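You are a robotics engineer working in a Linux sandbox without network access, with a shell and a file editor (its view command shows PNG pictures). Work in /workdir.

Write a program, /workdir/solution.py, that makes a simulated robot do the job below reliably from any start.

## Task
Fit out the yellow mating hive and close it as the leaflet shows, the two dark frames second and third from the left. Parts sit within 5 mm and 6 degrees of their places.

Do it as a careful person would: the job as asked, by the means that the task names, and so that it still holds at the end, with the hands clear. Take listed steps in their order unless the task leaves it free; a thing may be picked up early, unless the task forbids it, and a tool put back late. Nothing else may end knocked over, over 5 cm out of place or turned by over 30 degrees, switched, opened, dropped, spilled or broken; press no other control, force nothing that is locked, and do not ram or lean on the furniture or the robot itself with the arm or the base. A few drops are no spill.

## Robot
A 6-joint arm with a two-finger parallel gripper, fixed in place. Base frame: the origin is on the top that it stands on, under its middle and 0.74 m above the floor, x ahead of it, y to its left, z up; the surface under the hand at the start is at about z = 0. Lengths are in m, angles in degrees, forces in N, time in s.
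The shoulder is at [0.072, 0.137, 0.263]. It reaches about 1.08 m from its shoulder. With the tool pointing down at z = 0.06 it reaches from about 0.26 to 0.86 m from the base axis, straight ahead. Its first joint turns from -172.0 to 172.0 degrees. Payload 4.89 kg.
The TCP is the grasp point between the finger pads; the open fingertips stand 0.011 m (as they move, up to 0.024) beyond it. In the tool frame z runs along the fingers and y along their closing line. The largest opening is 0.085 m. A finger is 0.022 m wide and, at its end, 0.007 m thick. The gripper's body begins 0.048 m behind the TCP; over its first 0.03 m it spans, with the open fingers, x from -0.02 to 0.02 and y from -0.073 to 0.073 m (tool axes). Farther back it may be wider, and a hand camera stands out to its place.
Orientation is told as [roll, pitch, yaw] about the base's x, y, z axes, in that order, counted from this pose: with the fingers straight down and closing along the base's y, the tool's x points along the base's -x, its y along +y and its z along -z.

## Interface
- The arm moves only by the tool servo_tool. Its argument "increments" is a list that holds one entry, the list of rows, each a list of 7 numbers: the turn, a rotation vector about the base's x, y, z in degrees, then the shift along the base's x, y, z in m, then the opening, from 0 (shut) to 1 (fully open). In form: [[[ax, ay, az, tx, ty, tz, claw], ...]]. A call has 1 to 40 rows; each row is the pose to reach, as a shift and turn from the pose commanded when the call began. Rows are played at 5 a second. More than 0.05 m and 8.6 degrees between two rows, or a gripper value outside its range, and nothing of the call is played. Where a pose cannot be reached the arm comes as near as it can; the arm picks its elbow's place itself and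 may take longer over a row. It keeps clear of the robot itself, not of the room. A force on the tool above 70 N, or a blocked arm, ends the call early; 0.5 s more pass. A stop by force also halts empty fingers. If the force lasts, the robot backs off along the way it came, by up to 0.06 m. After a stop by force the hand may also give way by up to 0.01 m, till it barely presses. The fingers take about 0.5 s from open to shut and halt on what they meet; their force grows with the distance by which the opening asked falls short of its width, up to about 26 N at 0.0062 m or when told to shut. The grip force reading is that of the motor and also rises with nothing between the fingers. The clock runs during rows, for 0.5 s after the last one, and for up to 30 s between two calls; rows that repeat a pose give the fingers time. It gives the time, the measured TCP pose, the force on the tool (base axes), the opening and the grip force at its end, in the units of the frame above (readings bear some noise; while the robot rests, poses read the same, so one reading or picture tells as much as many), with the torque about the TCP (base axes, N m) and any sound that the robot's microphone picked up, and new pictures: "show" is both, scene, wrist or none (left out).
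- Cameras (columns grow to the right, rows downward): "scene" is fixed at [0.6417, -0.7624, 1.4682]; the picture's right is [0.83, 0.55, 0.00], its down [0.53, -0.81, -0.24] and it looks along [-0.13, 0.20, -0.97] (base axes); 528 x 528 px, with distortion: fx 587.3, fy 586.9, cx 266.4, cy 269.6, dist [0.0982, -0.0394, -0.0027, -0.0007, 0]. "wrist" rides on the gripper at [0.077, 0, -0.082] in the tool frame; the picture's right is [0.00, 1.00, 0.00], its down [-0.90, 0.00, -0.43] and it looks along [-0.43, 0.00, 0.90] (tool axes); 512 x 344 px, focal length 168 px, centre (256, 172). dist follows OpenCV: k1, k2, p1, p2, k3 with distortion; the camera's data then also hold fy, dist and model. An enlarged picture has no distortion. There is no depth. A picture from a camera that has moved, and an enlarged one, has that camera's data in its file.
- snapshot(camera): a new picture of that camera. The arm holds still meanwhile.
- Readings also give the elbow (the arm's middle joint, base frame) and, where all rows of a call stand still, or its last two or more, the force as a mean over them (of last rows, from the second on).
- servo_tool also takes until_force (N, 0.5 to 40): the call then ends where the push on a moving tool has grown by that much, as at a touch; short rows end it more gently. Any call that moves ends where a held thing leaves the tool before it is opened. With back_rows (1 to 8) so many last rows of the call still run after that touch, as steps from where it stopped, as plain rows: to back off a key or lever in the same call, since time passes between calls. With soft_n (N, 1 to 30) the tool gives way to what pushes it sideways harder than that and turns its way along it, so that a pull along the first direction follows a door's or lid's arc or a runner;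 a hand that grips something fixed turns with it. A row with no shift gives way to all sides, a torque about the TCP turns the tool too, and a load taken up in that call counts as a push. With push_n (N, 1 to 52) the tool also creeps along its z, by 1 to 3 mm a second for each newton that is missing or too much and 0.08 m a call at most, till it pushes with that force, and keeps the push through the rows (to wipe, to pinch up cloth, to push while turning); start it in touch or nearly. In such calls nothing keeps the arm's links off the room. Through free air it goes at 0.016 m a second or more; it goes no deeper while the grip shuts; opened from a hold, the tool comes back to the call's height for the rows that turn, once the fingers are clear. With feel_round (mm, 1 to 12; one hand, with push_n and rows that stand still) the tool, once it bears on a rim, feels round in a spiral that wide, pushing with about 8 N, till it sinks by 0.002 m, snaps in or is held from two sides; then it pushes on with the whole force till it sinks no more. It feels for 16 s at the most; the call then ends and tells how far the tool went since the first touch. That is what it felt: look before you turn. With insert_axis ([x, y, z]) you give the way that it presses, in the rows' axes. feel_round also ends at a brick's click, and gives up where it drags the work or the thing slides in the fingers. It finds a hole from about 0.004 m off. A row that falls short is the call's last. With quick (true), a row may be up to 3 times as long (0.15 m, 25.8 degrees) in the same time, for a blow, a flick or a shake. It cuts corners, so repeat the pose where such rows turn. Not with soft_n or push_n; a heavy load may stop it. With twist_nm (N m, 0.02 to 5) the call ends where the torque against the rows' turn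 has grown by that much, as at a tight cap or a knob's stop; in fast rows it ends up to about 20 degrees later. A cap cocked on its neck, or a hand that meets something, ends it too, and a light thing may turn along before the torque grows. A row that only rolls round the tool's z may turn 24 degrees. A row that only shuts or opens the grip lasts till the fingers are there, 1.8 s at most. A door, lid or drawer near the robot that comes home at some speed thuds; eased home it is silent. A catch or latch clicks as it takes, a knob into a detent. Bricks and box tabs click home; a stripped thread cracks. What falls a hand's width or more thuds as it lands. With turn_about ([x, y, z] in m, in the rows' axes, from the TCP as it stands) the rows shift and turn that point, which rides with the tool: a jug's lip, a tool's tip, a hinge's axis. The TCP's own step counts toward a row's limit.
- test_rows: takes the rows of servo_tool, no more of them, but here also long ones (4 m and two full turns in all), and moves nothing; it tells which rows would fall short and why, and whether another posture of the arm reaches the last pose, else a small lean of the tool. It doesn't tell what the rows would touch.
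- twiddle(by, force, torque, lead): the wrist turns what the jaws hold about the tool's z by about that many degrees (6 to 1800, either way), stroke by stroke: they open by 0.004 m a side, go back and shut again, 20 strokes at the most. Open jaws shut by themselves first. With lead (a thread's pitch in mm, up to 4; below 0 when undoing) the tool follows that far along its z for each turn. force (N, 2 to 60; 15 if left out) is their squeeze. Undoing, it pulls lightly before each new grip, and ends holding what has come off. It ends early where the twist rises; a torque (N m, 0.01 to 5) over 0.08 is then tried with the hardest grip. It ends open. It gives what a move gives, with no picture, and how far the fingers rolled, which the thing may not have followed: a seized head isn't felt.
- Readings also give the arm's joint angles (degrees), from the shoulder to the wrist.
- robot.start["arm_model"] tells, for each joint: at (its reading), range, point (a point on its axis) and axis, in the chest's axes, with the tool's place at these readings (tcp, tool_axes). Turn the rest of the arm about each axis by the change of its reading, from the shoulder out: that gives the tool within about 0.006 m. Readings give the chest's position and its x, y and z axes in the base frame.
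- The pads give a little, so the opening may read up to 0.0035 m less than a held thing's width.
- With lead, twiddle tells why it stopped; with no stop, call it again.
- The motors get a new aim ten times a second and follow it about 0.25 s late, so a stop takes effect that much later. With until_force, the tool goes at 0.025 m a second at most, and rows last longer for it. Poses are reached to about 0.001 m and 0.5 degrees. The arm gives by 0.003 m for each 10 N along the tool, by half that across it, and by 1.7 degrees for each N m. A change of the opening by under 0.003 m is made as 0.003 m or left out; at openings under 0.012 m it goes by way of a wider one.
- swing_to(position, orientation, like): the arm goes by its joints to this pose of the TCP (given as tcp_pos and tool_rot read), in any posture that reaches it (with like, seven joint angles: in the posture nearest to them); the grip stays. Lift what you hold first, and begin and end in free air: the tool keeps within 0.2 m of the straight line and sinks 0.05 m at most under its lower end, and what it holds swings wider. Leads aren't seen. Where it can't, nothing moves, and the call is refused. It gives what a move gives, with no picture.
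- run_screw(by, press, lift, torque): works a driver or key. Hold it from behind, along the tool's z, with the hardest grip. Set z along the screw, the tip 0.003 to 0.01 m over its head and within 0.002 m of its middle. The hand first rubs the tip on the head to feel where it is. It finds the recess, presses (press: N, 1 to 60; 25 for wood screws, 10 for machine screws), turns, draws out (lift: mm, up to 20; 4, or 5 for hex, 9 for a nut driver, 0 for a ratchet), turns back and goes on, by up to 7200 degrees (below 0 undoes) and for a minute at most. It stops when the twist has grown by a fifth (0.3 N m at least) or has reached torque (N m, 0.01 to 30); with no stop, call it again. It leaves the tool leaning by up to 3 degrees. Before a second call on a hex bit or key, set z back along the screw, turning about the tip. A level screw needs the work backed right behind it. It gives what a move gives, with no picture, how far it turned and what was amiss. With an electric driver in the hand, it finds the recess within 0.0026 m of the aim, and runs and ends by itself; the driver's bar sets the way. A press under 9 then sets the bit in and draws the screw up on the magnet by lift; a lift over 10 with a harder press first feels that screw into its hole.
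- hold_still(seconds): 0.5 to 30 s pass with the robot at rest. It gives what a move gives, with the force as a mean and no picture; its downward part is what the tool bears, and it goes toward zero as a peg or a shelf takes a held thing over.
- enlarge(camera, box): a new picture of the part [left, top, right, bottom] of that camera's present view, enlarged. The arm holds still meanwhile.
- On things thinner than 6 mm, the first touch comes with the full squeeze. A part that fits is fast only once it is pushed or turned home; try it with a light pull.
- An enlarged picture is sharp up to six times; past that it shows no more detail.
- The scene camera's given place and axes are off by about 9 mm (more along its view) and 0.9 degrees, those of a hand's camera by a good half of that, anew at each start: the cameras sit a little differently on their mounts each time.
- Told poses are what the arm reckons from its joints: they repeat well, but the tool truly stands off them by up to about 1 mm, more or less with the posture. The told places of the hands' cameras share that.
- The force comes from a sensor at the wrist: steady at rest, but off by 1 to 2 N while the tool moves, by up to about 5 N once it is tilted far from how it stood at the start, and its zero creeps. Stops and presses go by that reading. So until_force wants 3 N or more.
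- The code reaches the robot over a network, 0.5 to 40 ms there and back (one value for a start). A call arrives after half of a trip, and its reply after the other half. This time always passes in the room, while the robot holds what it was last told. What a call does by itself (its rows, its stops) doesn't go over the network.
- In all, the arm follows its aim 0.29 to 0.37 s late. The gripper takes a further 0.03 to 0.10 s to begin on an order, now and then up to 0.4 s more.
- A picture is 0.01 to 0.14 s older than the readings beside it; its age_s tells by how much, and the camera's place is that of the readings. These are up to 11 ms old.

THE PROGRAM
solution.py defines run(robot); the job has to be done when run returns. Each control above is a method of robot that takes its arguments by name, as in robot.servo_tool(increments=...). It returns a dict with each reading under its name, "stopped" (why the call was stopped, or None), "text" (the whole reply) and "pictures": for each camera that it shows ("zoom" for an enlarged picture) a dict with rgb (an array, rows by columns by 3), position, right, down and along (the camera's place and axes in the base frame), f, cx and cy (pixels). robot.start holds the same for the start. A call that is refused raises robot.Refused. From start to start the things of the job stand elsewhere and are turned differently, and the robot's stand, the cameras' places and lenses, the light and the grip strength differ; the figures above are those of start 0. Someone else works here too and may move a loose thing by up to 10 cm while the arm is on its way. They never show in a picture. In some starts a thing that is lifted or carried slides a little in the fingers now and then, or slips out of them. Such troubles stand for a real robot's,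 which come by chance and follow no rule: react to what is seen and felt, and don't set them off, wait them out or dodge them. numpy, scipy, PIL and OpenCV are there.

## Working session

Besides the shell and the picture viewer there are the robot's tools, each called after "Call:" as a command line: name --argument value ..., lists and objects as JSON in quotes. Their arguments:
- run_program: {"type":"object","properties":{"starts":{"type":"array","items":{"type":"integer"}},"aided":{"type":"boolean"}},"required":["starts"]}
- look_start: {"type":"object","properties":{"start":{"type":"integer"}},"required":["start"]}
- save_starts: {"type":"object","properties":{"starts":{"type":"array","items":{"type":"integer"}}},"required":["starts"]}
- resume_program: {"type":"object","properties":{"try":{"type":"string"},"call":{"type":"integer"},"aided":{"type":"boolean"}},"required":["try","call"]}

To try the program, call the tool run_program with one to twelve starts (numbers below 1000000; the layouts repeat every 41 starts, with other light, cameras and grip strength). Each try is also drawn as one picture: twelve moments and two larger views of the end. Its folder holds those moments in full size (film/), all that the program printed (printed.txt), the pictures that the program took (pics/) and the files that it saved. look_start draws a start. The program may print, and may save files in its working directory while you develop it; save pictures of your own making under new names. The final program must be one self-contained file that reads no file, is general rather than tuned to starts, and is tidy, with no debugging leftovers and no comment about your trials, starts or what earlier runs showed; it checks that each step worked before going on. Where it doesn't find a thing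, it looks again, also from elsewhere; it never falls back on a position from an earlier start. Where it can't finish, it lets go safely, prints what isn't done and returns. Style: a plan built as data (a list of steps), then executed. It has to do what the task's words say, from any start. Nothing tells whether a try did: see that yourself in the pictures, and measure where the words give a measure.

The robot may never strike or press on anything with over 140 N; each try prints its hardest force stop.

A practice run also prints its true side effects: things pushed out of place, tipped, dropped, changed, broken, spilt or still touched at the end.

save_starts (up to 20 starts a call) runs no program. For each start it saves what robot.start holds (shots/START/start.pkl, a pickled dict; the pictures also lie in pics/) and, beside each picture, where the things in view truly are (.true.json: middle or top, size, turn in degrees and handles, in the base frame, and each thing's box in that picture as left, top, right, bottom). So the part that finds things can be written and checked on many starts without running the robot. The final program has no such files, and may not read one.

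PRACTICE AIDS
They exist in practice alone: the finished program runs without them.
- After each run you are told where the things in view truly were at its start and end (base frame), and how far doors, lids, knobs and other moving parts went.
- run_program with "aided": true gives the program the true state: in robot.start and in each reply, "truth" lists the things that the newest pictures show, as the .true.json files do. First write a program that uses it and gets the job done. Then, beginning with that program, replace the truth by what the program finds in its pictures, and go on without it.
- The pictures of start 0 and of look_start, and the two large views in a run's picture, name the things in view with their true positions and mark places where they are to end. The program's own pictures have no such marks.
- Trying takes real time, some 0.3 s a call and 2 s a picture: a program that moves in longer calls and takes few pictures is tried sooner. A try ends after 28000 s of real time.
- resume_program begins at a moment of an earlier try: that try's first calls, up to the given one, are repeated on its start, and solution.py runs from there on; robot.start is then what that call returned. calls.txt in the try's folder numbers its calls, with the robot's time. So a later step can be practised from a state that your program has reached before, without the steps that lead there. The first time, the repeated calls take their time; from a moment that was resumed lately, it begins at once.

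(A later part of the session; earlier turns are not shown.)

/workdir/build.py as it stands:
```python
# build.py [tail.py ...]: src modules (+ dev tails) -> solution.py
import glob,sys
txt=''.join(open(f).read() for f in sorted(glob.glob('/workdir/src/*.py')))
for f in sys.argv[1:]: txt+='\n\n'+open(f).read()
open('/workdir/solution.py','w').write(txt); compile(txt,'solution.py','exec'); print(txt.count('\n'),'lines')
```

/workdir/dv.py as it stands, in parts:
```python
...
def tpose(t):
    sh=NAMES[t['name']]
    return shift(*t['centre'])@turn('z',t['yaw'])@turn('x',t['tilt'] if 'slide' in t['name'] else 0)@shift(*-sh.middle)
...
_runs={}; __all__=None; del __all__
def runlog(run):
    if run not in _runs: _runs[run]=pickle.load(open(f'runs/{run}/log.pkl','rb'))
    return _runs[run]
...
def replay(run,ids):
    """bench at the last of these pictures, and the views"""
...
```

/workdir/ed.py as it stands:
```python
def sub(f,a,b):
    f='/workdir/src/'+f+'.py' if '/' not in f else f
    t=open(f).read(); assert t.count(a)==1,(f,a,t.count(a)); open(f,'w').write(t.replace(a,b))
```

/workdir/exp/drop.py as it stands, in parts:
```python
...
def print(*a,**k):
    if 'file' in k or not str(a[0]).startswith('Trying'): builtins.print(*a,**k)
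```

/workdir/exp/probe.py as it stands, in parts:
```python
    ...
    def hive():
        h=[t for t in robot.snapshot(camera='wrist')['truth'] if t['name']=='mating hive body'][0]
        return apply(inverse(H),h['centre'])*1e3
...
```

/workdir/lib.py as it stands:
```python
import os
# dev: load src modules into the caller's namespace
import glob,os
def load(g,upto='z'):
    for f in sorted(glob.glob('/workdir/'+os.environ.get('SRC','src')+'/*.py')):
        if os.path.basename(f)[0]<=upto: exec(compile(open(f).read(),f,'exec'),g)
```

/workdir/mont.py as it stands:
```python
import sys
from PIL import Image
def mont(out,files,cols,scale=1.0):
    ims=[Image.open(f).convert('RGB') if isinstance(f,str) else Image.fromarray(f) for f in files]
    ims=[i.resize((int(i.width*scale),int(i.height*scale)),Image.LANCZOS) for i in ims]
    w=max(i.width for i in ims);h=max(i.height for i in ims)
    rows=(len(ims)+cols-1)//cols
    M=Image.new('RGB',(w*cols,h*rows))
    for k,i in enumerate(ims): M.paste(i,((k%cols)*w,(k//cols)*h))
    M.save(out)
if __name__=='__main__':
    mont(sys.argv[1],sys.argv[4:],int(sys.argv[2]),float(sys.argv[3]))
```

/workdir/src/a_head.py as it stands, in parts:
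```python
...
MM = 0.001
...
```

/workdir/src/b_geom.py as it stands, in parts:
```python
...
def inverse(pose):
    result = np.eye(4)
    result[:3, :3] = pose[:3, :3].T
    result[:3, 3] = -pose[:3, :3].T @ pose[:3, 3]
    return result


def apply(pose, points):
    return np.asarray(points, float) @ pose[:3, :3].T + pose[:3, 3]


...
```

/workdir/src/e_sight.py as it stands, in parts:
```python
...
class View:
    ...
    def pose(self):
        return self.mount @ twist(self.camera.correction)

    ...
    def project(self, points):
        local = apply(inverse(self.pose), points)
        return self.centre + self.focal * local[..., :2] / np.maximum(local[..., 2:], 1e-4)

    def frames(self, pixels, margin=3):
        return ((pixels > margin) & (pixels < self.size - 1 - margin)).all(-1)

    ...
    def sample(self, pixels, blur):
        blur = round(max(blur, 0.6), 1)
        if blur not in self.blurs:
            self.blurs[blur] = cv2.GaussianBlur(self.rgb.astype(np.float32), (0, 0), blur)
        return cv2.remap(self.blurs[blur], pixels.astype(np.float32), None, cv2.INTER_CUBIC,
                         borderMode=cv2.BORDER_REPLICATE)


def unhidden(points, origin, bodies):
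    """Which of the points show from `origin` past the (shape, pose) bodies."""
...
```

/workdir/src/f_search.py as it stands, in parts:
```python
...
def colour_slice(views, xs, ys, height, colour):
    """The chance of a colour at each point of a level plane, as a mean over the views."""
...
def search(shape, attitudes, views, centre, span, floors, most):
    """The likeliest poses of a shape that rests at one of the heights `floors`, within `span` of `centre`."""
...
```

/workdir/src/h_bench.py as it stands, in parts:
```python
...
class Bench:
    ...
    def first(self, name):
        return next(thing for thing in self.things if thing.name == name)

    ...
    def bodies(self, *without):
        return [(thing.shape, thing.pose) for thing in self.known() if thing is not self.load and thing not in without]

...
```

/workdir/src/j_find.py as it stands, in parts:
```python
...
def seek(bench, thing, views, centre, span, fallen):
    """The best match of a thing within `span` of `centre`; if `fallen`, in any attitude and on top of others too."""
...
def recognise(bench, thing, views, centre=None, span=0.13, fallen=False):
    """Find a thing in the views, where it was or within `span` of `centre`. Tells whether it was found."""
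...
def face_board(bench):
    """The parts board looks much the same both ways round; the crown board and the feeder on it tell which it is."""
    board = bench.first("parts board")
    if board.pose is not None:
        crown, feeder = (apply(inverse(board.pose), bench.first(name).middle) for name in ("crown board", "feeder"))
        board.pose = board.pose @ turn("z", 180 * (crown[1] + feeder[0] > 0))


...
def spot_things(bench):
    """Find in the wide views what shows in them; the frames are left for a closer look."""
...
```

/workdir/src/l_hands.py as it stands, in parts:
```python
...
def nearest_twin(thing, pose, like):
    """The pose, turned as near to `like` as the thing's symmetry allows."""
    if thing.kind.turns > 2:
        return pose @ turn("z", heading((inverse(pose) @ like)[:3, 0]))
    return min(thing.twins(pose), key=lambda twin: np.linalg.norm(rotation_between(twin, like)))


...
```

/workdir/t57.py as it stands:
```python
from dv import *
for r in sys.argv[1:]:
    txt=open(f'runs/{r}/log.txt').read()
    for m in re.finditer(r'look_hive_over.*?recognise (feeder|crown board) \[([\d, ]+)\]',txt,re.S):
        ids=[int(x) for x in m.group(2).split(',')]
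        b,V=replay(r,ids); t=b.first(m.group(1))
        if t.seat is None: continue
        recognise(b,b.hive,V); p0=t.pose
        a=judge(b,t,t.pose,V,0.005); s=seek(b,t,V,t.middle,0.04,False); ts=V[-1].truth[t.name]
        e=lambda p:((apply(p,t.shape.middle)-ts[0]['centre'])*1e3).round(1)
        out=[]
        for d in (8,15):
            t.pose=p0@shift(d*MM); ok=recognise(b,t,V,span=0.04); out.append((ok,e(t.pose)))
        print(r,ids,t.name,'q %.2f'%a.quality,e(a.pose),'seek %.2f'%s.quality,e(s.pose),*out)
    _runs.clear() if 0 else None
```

View /workdir/tmp/a.png

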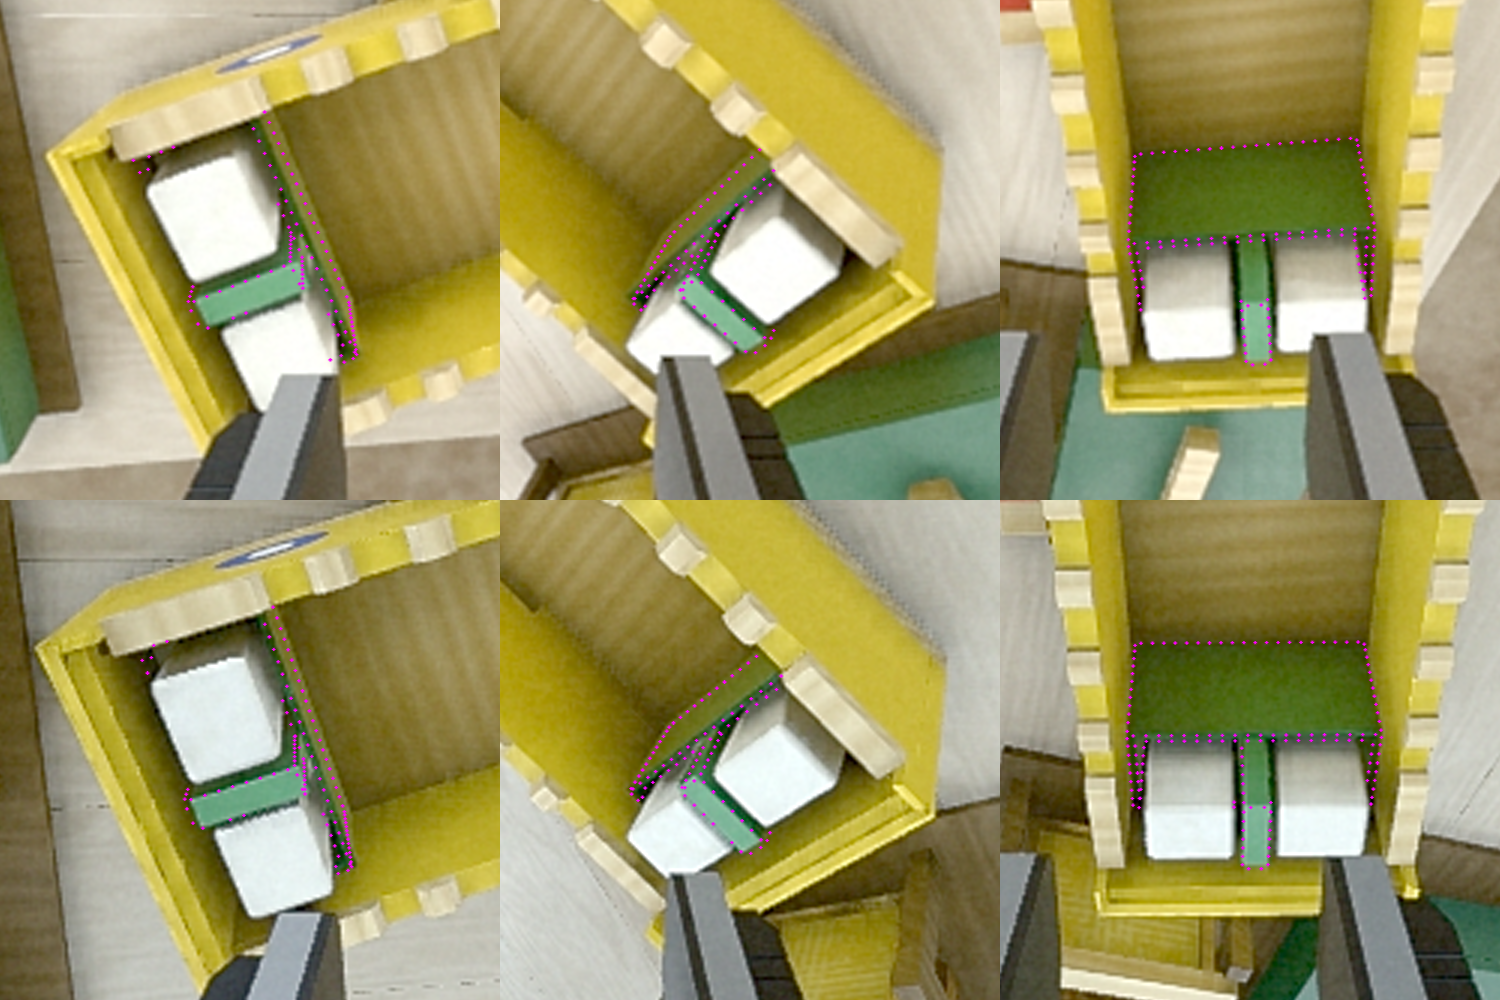

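```bash
cd /workdir && cat > t59.py <<'E'
from dv import *
import dv
for r in sys.argv[1:]:
    txt=open(f'runs/{r}/log.txt').read().split('STEP 7')[1]
    ids=[int(x) for x in re.search(r'recognise feeder \[([\d, ]+)\]',txt).group(1).split(',')]
    b,V=replay(r,ids); t=b.first('feeder'); recognise(b,b.hive,V); g=runlog(r)[0][ids[-1]]['state']['gains']
    T=tpose(V[-1].truth['feeder'][0]); T=nearest_twin(t,T,b.hive.pose); out=[]
    for nm,pts in [('z%d'%z,[(-20.6,y,z) for y in range(-40,41,5)]) for z in (8,25,40,54)]+[('floor',[(-27,y,0.2) for y in range(-40,41,5)]),('wall',[(-28,y,z) for y in (-52,52) for z in range(5,60,5)])]:
        P=apply(T,np.array(pts)*MM); c=[]
        for v in V:
            ok=unhidden(P,v.pose[:3,3],b.bodies()+v.foreground)&v.frames(v.project(P))
            if ok.any() and (nm[0]!='z' or apply(inverse(T),v.pose[:3,3])[0]<-0.07): c.append(v.sample(v.project(P[ok])[None],0.6)[0]*g)
        if c: out.append('%s %s'%(nm,np.median(np.vstack(c),0).round().astype(int)))
    print(r,*out); dv._runs.clear()
E
python t59.py $(ls runs | grep -E "^(035)_")
```

```text
035_start1 z8 [34 43  3] z25 [42 61  6] z40 [44 71 13] z54 [42 72 16] floor [66 49  6] wall [105  85  20]
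035_start2 z8 [68 71 20] z25 [71 81 21] z40 [73 84 25] z54 [64 88 33] floor [79 63 15] wall [102  85   2]
035_start26 z8 [26 51  9] z25 [34 65 17] z40 [37 75 25] z54 [40 80 32] floor [77 62 18] wall [81 64  1]
035_start3 z8 [39 49  9] z25 [42 60 15] z40 [45 70 23] z54 [47 75 28] floor [73 57 14] wall [73 58  1]
035_start53 z8 [68 77 25] z25 [71 83 29] z40 [72 87 32] z54 [60 86 36] floor [81 64 19] wall [84 68  2]
035_start57 z8 [39 43  1] z25 [40 50  2] z40 [43 55  4] z54 [41 58  6] floor [62 45  4] wall [79 61  1]
035_start60 z8 [28 35  2] z25 [34 45  2] z40 [37 52  3] z54 [39 56  5] floor [62 45  5] wall [66 49  1]
035_start61 z8 [31 46  1] z25 [38 57  2] z40 [40 69  7] z54 [41 74 12] floor [74 56  7] wall [136 115  10]
```

```bash
cd /workdir && cat > tmp/e69.py <<'E'
from ed import sub
sub('c_colours','''"green": (1.5, [(0, 10, 0), (0, 27, 4), (28, 69, 27), (74, 132, 86)]),''','''"green": (1.5, [(68, 82, 24), (38, 52, 3), (0, 10, 0), (0, 27, 4), (28, 69, 27), (74, 132, 86)]),''')
sub('c_colours','''# Each colour: how much it scatters, and its RGB values from shade to full light.
''','''# Each colour: how much it scatters, and its RGB values from shade to full light. The feeder's green
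# also turns olive between the hive's yellow walls.
''')
E
PYTHONPATH=. python tmp/e69.py; timeout 570 python t57.py $(ls runs | grep -E "^(035|031)_") | grep feeder | sed 's/array//g'; python t48.py src 1 035_start53 035_start1
```

```text
031_start24 [45, 46, 47] feeder q 0.72 [-0.4  1.  -0.3] seek 0.73 [-0.4  1.  -0.4] (True, ([-0.4,  1. , -0.3])) (True, ([-0.4,  1. , -0.4]))
031_start26 [49, 50, 51] feeder q 1.12 [-0.   0.4 -1.1] seek 1.12 [-0.1  0.4 -1.1] (True, ([-0. ,  0.4, -1.1])) (True, ([ 0. ,  0.5, -1.1]))
031_start26 [78, 79, 80] feeder q 0.72 [-1.7  2.  -0.5] seek 0.25 [-0.6  2.5 -0.5] (True, ([ 0.2, -0.3, -1.1])) (True, ([-2.2,  2.4,  0.1]))
031_start26 [119, 120, 121] feeder q 0.89 [-0.5 -0.3 -1.1] seek 0.81 [-0.1 -0.6 -1.2] (True, ([ 0.9, -1.6, -1.2])) (True, ([ 3.1, -4.3, -1. ]))
031_start26 [125, 126, 127] feeder q 0.74 [-1.   0.7 -0.6] seek 0.20 [-3.6  2.5  0.7] (True, ([-1. ,  0.6, -0.6])) (False, ([  9.7, -11.1,  -1. ]))
031_start26 [131, 132, 133] feeder q 0.70 [-1.2  0.2 -0.8] seek 0.78 [-1.3  0.1 -0.8] (True, ([-1.2,  0.2, -0.8])) (True, ([-1.1,  0.1, -0.8]))
031_start53 [80, 81, 82] feeder q 0.92 [-0.1  0.6 -0.6] seek 0.93 [-0.1  0.7 -0.6] (True, ([-0.1,  0.7, -0.6])) (True, ([-0.1,  0.7, -0.6]))
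031_start53 [104, 105, 106] feeder q 0.64 [ 0.4  0.9 -0.5] seek 0.14 [-3.6  8.8 -0.4] (True, ([ 0.5,  0.9, -0.5])) (False, ([  8.4, -11.8,  -0.9]))
031_start53 [124, 125, 126] feeder q 0.50 [ 0.1  0.7 -1.2] seek 0.52 [ 0.1  0.7 -1.1] (True, ([ 0.1,  0.7, -1.2])) (True, ([ 0.2,  0.7, -1.2]))
031_start53 [132, 133, 134] feeder q 0.61 [ 0.6  1.  -0.9] seek 0.15 [-4.9 10.8 -0.9] (True, ([ 2.6, -2.5, -1. ])) (False, ([  8.2, -12.2,  -1.1]))
031_start53 [140, 141, 142] feeder q 0.52 [ 0.8  1.1 -0.8] seek 0.15 [-0.6  2.1 -0.7] (True, ([ 0.9,  1. , -0.8])) (False, ([  8.1, -11.6,  -0.9]))
031_start54 [48, 49, 50] feeder q 1.07 [-1.   0.3  0.1] seek 1.09 [-1.   0.3  0.1] (True, ([-1. ,  0.3,  0.1])) (True, ([-1. ,  0.3,  0.1]))
031_start54 [62, 63, 64] feeder q 0.78 [-1.1 -0.1  0.3] seek 0.78 [-1.1 -0.1  0.5] (True, ([-1.2,  0. ,  0.3])) (True, ([-5.4,  5.1, -0.2]))
031_start54 [104, 105, 106] feeder q 0.46 [ 1.3 -1.6 -0.1] seek 0.52 [ 1.6 -1.9 -0.1] (True, ([-0.4,  0.2, -0.4])) (True, ([ 1.6, -1.9, -0.1]))
031_start55 [53, 54, 55] feeder q 0.89 [ 0.5  0.1 -0.1] seek 0.90 [ 0.5  0.1 -0.1] (True, ([ 0.5,  0.1, -0. ])) (True, ([ 0.5,  0.1, -0. ]))
031_start55 [83, 84, 85] feeder q 0.87 [ 0.6  1.  -0. ] seek 0.27 [ 5.9 11.1  0.1] (True, ([ 0.6,  0.9, -0. ])) (False, ([ -7.5, -15.1,  -0.1]))
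031_start56 [51, 52, 53] feeder q 0.83 [-1.2 -1.  -0.3] seek 0.84 [-1.2 -1.  -0.3] (True, ([-1.3, -1.2, -0.3])) (True, ([-1.2, -1. , -0.3]))
035_start1 [58, 59, 60] feeder q 0.85 [ 0.5  1.  -0.2] seek 0.87 [ 0.4  1.  -0.2] (True, ([ 0.5,  1. , -0.2])) (True, ([ 0.4,  1. , -0.2]))
035_start2 [51, 52, 53] feeder q 1.07 [-0.2 -1.3  0.2] seek 1.08 [-0.2 -1.4  0.2] (True, ([-0.2, -1.3,  0.2])) (True, ([-0.2, -1.4,  0.2]))
035_start2 [93, 94, 95] feeder q 0.81 [ 0.1 -0.2 -0.3] seek 0.79 [ 0.1 -0.3 -0.2] (True, ([ 0.6, -0.1, -0.3])) (True, ([ 0.1, -0.3, -0.2]))
035_start26 [49, 50, 51] feeder q 1.10 [-0.8  0.4 -1.1] seek 1.11 [-0.8  0.4 -1.2] (True, ([-0.8,  0.4, -1.2])) (True, ([-0.8,  0.4, -1.2]))
035_start3 [48, 49, 50] feeder q 1.03 [-0.2  0.1 -0.2] seek 1.03 [-0.2  0.2 -0.2] (True, ([-0.2,  0.2, -0.2])) (True, ([-0.2,  0.2, -0.2]))
035_start3 [66, 67, 68] feeder q 0.91 [-0.3 -0.  -0.3] seek 0.92 [-0.2  0.  -0.3] (True, ([-0.2,  0. , -0.3])) (True, ([-0.2,  0. , -0.3]))
035_start53 [55, 56, 57] feeder q 1.18 [ 0.2  1.2 -0.6] seek 1.20 [ 0.2  1.1 -0.6] (True, ([ 0.2,  1.1, -0.6])) (True, ([ 0.2,  1.1, -0.6]))
035_start57 [51, 52, 53] feeder q 0.67 [ 0.7  0.7 -0.8] seek 0.68 [ 0.7  0.6 -0.9] (True, ([ 0.7,  0.6, -0.9])) (True, ([ 0.7,  0.6, -0.9]))
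035_start57 [57, 58, 59] feeder q 1.03 [ 0.6  0.8 -0.7] seek 1.04 [ 0.6  0.8 -0.7] (True, ([ 0.6,  0.8, -0.7])) (True, ([ 0.6,  0.8, -0.7]))
035_start60 [71, 72, 73] feeder q 0.90 [-1.2 -0.8 -0.1] seek 0.90 [-1.1 -0.7  0.1] (True, ([-1.2, -0.7, -0.1])) (True, ([-1.1, -0.7,  0.1]))
035_start61 [47, 48, 49] feeder q 0.57 [ 0.9  0.1 -0.4] seek 0.52 [ 1.   0.  -0.4] (True, ([ 0.7,  0.2, -0.5])) (True, ([-5.1,  6.4, -0.7]))
035_start53  cand 0.78/0.38 cork 1.09/1.06 crow 1.22/1.18 dark 1.36/0.96 slid 1.24/1.16 excl 1.55/1.50 feed 1.23/1.16 hive 1.29/0.86 pale 1.30/1.12 cage 0.90/0.75 roof 1.20/1.14 1.6s
035_start1   cand 1.02/0.67 cork 0.88/0.83 crow 1.23/1.22 dark 1.54/1.35 slid 1.23/0.94 excl 1.47/1.46 feed 1.32/1.32 hive 1.39/1.01 leaf 1.14/1.11 pale 1.40/1.15 cage 0.91/0.89 roof 1.20/1.13 1.2s
```

```bash
cd /workdir && ls -lt exp | head -20 && cat resume.py && grep -l "left the tool" runs/0[23]*/log.txt | while read f; do echo $f; grep -B12 "left the tool" $f | grep -E "> take|left the tool" | grep -v TROUBLE | sed 's/  */ /g' | cut -c1-140; done
```

```text
total 60
-rw-r--r-- 1 agent agent 7502 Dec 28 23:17 log.py
-rw-r--r-- 1 agent agent  856 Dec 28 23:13 probe.py
-rw-r--r-- 1 agent agent  879 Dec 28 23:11 rel.py
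-rw-r--r-- 1 agent agent 1869 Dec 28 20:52 drop.py
-rw-r--r-- 1 agent agent 1068 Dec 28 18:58 selfcol.py
-rw-r--r-- 1 agent agent  651 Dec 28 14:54 s1.py
-rw-r--r-- 1 agent agent 1201 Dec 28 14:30 e6.py
-rw-r--r-- 1 agent agent 1672 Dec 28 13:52 e5.py
-rw-r--r-- 1 agent agent 1719 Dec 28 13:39 e4.py
-rw-r--r-- 1 agent agent 1616 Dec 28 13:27 e3.py
-rw-r--r-- 1 agent agent 4724 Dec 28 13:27 base.py
-rw-r--r-- 1 agent agent  916 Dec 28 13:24 e2.py
-rw-r--r-- 1 agent agent  903 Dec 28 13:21 e1.py
# resume.py RUN STEP [STOP]: build solution.py that goes on from that step of that run
import sys,pickle,os
run,step=sys.argv[1],int(sys.argv[2])
S=[s for s in pickle.load(open(f'runs/{run}/log.pkl','rb'))[1] if s['step']==step][0]
open('tmp/res.py','w').write('_D.resume=%r\n_D.stop=%s\n'%(pickle.dumps(S,2),sys.argv[3] if len(sys.argv)>3 else None))
os.system('python build.py exp/log.py tmp/res.py'); print('call',S['n'])
runs/020_start0/log.txt
 260 619 819 > take excluder
 266 639 838 servo 20 [396 47 -2] z 224.9 F [-0.3 0.1 0.8] w 0.0 g 19 STOP stopped in row 20: the held thing left the tool; the commanded po
runs/020_start2/log.txt
 114 280 464 > take candy block
 120 294 476 servo 8 [0 0 30] {'until_force': 12} z 131.9 F [0.2 0.4 0.0] w 0.0 g 23 STOP stopped in row 6: the held thing left the tool; th
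 286 664 881 > take pale frame
 292 679 893 servo 27 [0 0 110] {'until_force': 12} z 136.2 F [-0.3 0.1 0.2] w 0.0 g 24 STOP stopped in row 5: the held thing left the tool;
runs/020_start5/log.txt
 160 386 577 > take excluder
 165 398 586 servo 27 [0 0 110] {'until_force': 12} z 142.1 F [-0.3 0.4 -0.7] w 0.0 g 29 STOP stopped in row 6: the held thing left the tool
runs/021_start11/log.txt
 114 294 466 > take candy block
 120 312 480 servo 8 [0 0 30] {'until_force': 12} z 137.0 F [0.0 -0.4 0.0] w 0.0 g 29 STOP stopped in row 7: the held thing left the tool; t
runs/021_start7/log.txt
 116 300 465 > take candy block
 122 317 479 servo 8 [0 0 30] {'until_force': 12} z 142.8 F [-0.1 0.2 -0.1] w 0.0 g 26 STOP stopped in row 8: the held thing left the tool; 
 264 674 860 > take pale frame
 270 689 871 servo 26 [0 0 110] {'until_force': 12} z 149.8 F [-0.7 0.1 -0.2] w 0.0 g 28 STOP stopped in row 8: the held thing left the tool
runs/022_start19/log.txt
 268 723 1097 > take candy block
 275 749 1118 servo 32 [-224 -159 10] z 179.3 F [-1.2 0.8 -2.6] w 0.0 g 31 STOP stopped in row 22: the held thing left the tool; the command
runs/023_start22/log.txt
 62 160 305 > take entrance slide
 68 176 328 servo 28 [-286 -382 -4] z 199.6 F [-0.7 -0.6 0.4] w 0.0 g 32 STOP stopped in row 14: the held thing left the tool; the commanded
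runs/031_start24/log.txt
 273 681 982 > take queen cage
 280 701 997 servo 24 [-138 -404 93] z 210.9 F [0.3 0.7 -0.7] w 0.0 g 30 STOP stopped in row 16: the held thing left the tool; the commanded
runs/031_start54/log.txt
 124 323 529 > take candy block
 129 333 540 servo 8 [0 0 30] {'until_force': 12} z 131.0 F [0.6 -1.4 -0.7] w 0.0 g 20 STOP stopped in row 5: the held thing left the tool; 
 281 679 970 > take pale frame
 288 698 983 servo 27 [0 0 110] {'until_force': 12} z 173.4 F [0.9 -0.6 -0.4] w 0.0 g 20 STOP stopped in row 14: the held thing left the too
runs/031_start55/log.txt
 234 574 848 > take pale frame
 240 588 860 servo 27 [0 0 110] {'until_force': 12} z 140.9 F [-0.8 0.1 0.0] w 0.0 g 35 STOP stopped in row 6: the held thing left the tool;
runs/035_start2/log.txt
 261 641 750 > take crown board
 267 656 764 servo 8 [0 0 30] {'until_force': 12} z 65.9 F [0.8 0.1 0.1] w 0.0 g 24 STOP stopped in row 6: the held thing left the tool; the
 315 760 900 > take queen cage
 321 776 915 servo 22 [-134 -306 93] z 223.6 F [0.2 0.0 -0.2] w 0.0 g 24 STOP stopped in row 8: the held thing left the tool; the commanded 
runs/035_start3/log.txt
 127 318 455 > take candy block
 133 332 466 servo 16 [-215 -95 96] z 208.1 F [0.0 0.1 -0.6] w 0.0 g 30 STOP stopped in row 4: the held thing left the tool; the commanded p
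runs/035_start57/log.txt
 152 377 487 > take excluder
 158 395 504 servo 27 [0 0 110] {'until_force': 12} z 213.8 F [0.1 0.2 -0.5] w 0.0 g 18 STOP stopped in row 23: the held thing left the tool
runs/035_start60/log.txt
 97 251 390 > take feeder
 103 265 400 servo 20 [-146 -241 95] z 195.8 F [0.3 0.2 0.0] w 0.0 g 25 STOP stopped in row 4: the held thing left the tool; the commanded p
 120 299 427 > take feeder
 126 314 438 servo 8 [0 0 30] {'until_force': 12} z 135.7 F [0.3 1.1 0.0] w 0.0 g 25 STOP stopped in row 8: the held thing left the tool; th
```

```bash
cd /workdir && python build.py exp/log.py && cat exp/drop.py && cat > t60.py <<'E'
# compact verdict: worst true offset of each part in the hive frame, from the last picture's truth
from dv import *
import dv
G={'entrance slide':[(-35,-77.5,38)],'feeder':[(90,0,62)],'candy block':[(90,26,63),(90,-26,63)],'excluder':[(56.1,0,65)],'dark frame':[(-66,0,68),(-35,0,68)],'pale frame':[(-97.1,0,68),(-3.9,0,68),(27.1,0,68)],'crown board':[(0,0,124)],'cork':[(90,0,124)],'queen cage':[(-50.6,0,106)],'roof':[(0,0,131)]}
for run in sys.argv[1:]:
    L=runlog(run)[0]; tr=L[-1]['truth']; H=tpose(tr['hive'][0]); worst=[]
    for n,gs in G.items():
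        for g in gs:
            ts=tr.get(n,[]); d=[np.linalg.norm(apply(inverse(H),t['centre'])*1e3-g) for t in ts]
            t=ts[int(np.argmin(d))]; yaw=abs((t['yaw']-tr['hive'][0]['yaw']+90)%180-90)*(n not in('cork','queen cage'))
            worst.append((round(min(d),1),n,round(yaw),t['tilt']))
    print(run,'OK' if max(worst)[0]<5 and max(max(w[2:]) for w in worst)<6 else 'BAD',sorted(worst)[::-1][:2],'angle',max((max(w[2:]),w[1]) for w in worst)); dv._runs.clear()
E
python t60.py $(ls runs | grep ^035)
```

```text
2070 lines
# ---- dev tail: drop each part once, on purpose
_D.cap=5200
class _X: rng=None; mode=None; tried=set(); step=-1; modes=None
_MODES={'entrance slide':'lmh','feeder':'mh','candy block':'llmh','excluder':'mh','dark frame':'mh','pale frame':'mh','crown board':'mh','cork':'lmh','queen cage':'lmh','roof':'mh'}
def _drop(b):
    a=b.arm; a.set_fingers(b.load_width+0.006); b.robot.hold_still(seconds=1); 
    _log(' DROP',b.load.name,_X.mode,'from',_f(apply(a.pose@b.load_pose,b.load.shape.middle),1e3,0)); _X.mode=None
    a.move(shift(z=0.004)@a.pose); a.set_fingers(0); raise Trouble('dropped on purpose')
_take0=take
def take(b,t,tr):
    if _X.mode=='l':
        _take0(b,t,tr._replace(rise=0.025)); d=_X.rng.normal(0,1,2)
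        if t.name not in HANGING: b.arm.move(b.arm.pose@twist([0,0,0,*(unit(d)*np.radians(7)),0]))
        _drop(b)
    _take0(b,t,tr)
_swing0=Arm.swing
def _swing(arm,steps,speed=0.17):
    b=_D.bench
    if b.load and _X.mode in('m','h'):
        _swing0(arm,steps if _X.mode=='h' else steps[:max(2,int(len(steps)*_X.rng.uniform(0.3,0.9)))],speed); _drop(b)
    return _swing0(arm,steps,speed)
Arm.swing=_swing
_install0=install
def install(b,name,*a):
    if _X.rng is None: _X.rng=np.random.default_rng(int(abs(b.hive.pose[0,3])*1e7)%100000)
    _X.mode=_X.rng.choice(list(_MODES[name])) if _X.rng.uniform()<_P.get(name,1) else None
    n=_D.n; t=_tm.time(); m=_X.mode
    try: _install0(b,name,*a); r='ok'
    except Trouble as e:
        r='FAILED '+str(e)
        loose=[x for x in b.things if x.name==name and x.seat is None]
    if m: _log(' RESULT',name,m,r,'calls',_D.n-n,'%.0fs'%(_tm.time()-t))
    if r!='ok': builtins.print(name,m,r)
_P={'pale frame':0.5,'dark frame':0.6,'crown board':0.5,'roof':0.5,'feeder':0.6}
import builtins
def print(*a,**k):
    if 'file' in k or not str(a[0]).startswith('Trying'): builtins.print(*a,**k)
035_start1 OK [(np.float64(4.5), 'candy block', 0, 0), (np.float64(2.1), 'pale frame', 0, 0)] angle (3, 'entrance slide')
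035_start2 OK [(np.float64(2.0), 'dark frame', 0, 0), (np.float64(2.0), 'candy block', 1, 0)] angle (4, 'entrance slide')
035_start26 OK [(np.float64(2.8), 'queen cage', 0, 0), (np.float64(2.4), 'candy block', 1, 0)] angle (3, 'entrance slide')
035_start3 OK [(np.float64(2.1), 'roof', 0, 0), (np.float64(1.6), 'excluder', 0, 0)] angle (4, 'entrance slide')
035_start53 OK [(np.float64(2.2), 'roof', 0, 0), (np.float64(2.1), 'dark frame', 0, 0)] angle (3, 'entrance slide')
035_start57 OK [(np.float64(1.5), 'roof', 0, 0), (np.float64(1.2), 'dark frame', 0, 0)] angle (1, 'entrance slide')
035_start60 OK [(np.float64(2.0), 'candy block', 0, 0), (np.float64(1.8), 'candy block', 0, 0)] angle (3, 'entrance slide')
035_start61 OK [(np.float64(4.8), 'candy block', 0, 0), (np.float64(2.1), 'roof', 0, 0)] angle (3, 'entrance slide')
```

Call:
run_program --starts '[86,88,89,91,92,93,99,100,103,104,87,90]' --aided true

```text
start 86: the simulator could not run this start; take another

start 88: the simulator could not run this start; take another

start 89: the program did not end by itself; ended at 22 s after 17 calls; force stops 0; side effects: none; picture: runs/036_start89/film.png
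truly, at the start (base frame, m): mating hive body middle [0.558, 0.092, 0.059], turned 45.0 degrees; pale wax frame middle [0.255, -0.224, 0.06], turned 43.0 degrees; dark comb frame middle [0.386, -0.101, 0.06], turned 43.0 degrees; dark comb frame middle [0.288, -0.193, 0.06], turned 43.0 degrees; pale wax frame middle [0.354, -0.132, 0.06], turned 43.0 degrees; pale wax frame middle [0.419, -0.07, 0.06], turned 43.0 degrees; bee candy block middle [0.643, 0.264, 0.053], turned -122.0 degrees; bee candy block middle [0.832, 0.339, 0.053], turned -66.0 degrees; entrance slide middle [0.78, 0.274, 0.014], turned 64.0 degrees; hive feeder middle [0.728, 0.185, 0.056], turned 60.0 degrees; queen excluder middle [0.321, -0.162, 0.057], turned 43.0 degrees; crown board middle [0.914, 0.182, 0.019], turned 45.0 degrees; queen cage middle [0.844, 0.24, 0.037], turned 169.0 degrees; feed hole cork middle [0.672, 0.336, 0.011], turned 103.0 degrees; hive roof middle [0.522, -0.207, 0.039], turned 44.0 degrees; mating hive leaflet middle [0.308, 0.349, 0.133], turned 53.0 degrees
truly, at the end (base frame, m): mating hive body middle [0.558, 0.092, 0.059], turned 45.0 degrees; pale wax frame middle [0.255, -0.224, 0.06], turned 43.0 degrees; dark comb frame middle [0.386, -0.101, 0.06], turned 43.0 degrees; dark comb frame middle [0.288, -0.193, 0.06], turned 43.0 degrees; pale wax frame middle [0.354, -0.132, 0.06], turned 43.0 degrees; pale wax frame middle [0.419, -0.07, 0.06], turned 43.0 degrees; bee candy block middle [0.643, 0.264, 0.053], turned -122.0 degrees; bee candy block middle [0.832, 0.339, 0.053], turned -66.0 degrees; entrance slide middle [0.78, 0.274, 0.014], turned 64.0 degrees; hive feeder middle [0.728, 0.185, 0.056], turned 60.0 degrees; queen excluder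 middle [0.321, -0.162, 0.057], turned 43.0 degrees; crown board middle [0.914, 0.182, 0.019], turned 45.0 degrees; queen cage middle [0.844, 0.24, 0.037], turned 169.0 degrees; feed hole cork middle [0.672, 0.336, 0.011], turned 103.0 degrees; hive roof middle [0.522, -0.207, 0.039], turned 44.0 degrees; mating hive leaflet middle [0.308, 0.349, 0.133], turned 53.0 degrees

start 91: the simulator could not run this start; take another

start 92: the program ran to its end; ended at 807 s after 316 calls; force stops 0; side effects: none; picture: runs/036_start92/film.png
truly, at the start (base frame, m): mating hive body middle [0.615, -0.034, 0.059], turned 133.0 degrees; pale wax frame middle [0.253, -0.29, 0.06], turned 48.0 degrees; dark comb frame middle [0.373, -0.156, 0.06], turned 48.0 degrees; dark comb frame middle [0.283, -0.256, 0.06], turned 48.0 degrees; pale wax frame middle [0.343, -0.189, 0.06], turned 48.0 degrees; pale wax frame middle [0.403, -0.122, 0.06], turned 48.0 degrees; bee candy block middle [0.845, 0.272, 0.053], turned 152.0 degrees; bee candy block middle [0.782, 0.187, 0.053], turned 45.0 degrees; entrance slide middle [0.868, 0.221, 0.032], turned 45.0 degrees; hive feeder middle [0.666, 0.173, 0.056], turned 103.0 degrees; queen excluder middle [0.313, -0.223, 0.057], turned 48.0 degrees; crown board middle [0.939, 0.151, 0.019], turned -138.0 degrees; queen cage middle [0.767, 0.309, 0.037], turned -4.0 degrees; feed hole cork middle [0.844, 0.346, 0.019], turned 24.0 degrees; hive roof middle [0.458, -0.323, 0.039], turned 48.0 degrees; feeder board middle [0.845, 0.18, 0.027], turned 45.0 degrees
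truly, at the end (base frame, m): mating hive body middle [0.613, -0.032, 0.059], turned 133.0 degrees; pale wax frame middle [0.664, -0.116, 0.068], turned 133.0 degrees; dark comb frame middle [0.624, -0.07, 0.068], turned 133.0 degrees; dark comb frame middle [0.644, -0.094, 0.068], turned 133.0 degrees; pale wax frame middle [0.58, -0.026, 0.068], turned 133.0 degrees; pale wax frame middle [0.602, -0.049, 0.068], turned 133.0 degrees; entrance slide middle [0.68, -0.018, 0.038], turned 133.0 degrees; queen excluder middle [0.56, -0.004, 0.065], turned 133.0 degrees; crown board middle [0.599, -0.046, 0.124], turned 133.0 degrees; queen cage middle [0.633, -0.083, 0.106], turned -62.0 degrees; feed hole cork middle [0.538, 0.022, 0.124], turned 8.0 degrees; hive roof middle [0.598, -0.046, 0.131], turned 133.0 degrees
ALL DONE
calls 316 pics 110 robot s 807 real s 1520

start 93: the simulator could not run this start; take another

start 99: the simulator could not run this start; take another

start 100: the simulator could not run this start; take another

start 103: the simulator could not run this start; take another

start 104: the simulator could not run this start; take another

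start 87: the simulator could not run this start; take another

start 90: the simulator could not run this start; take another
```

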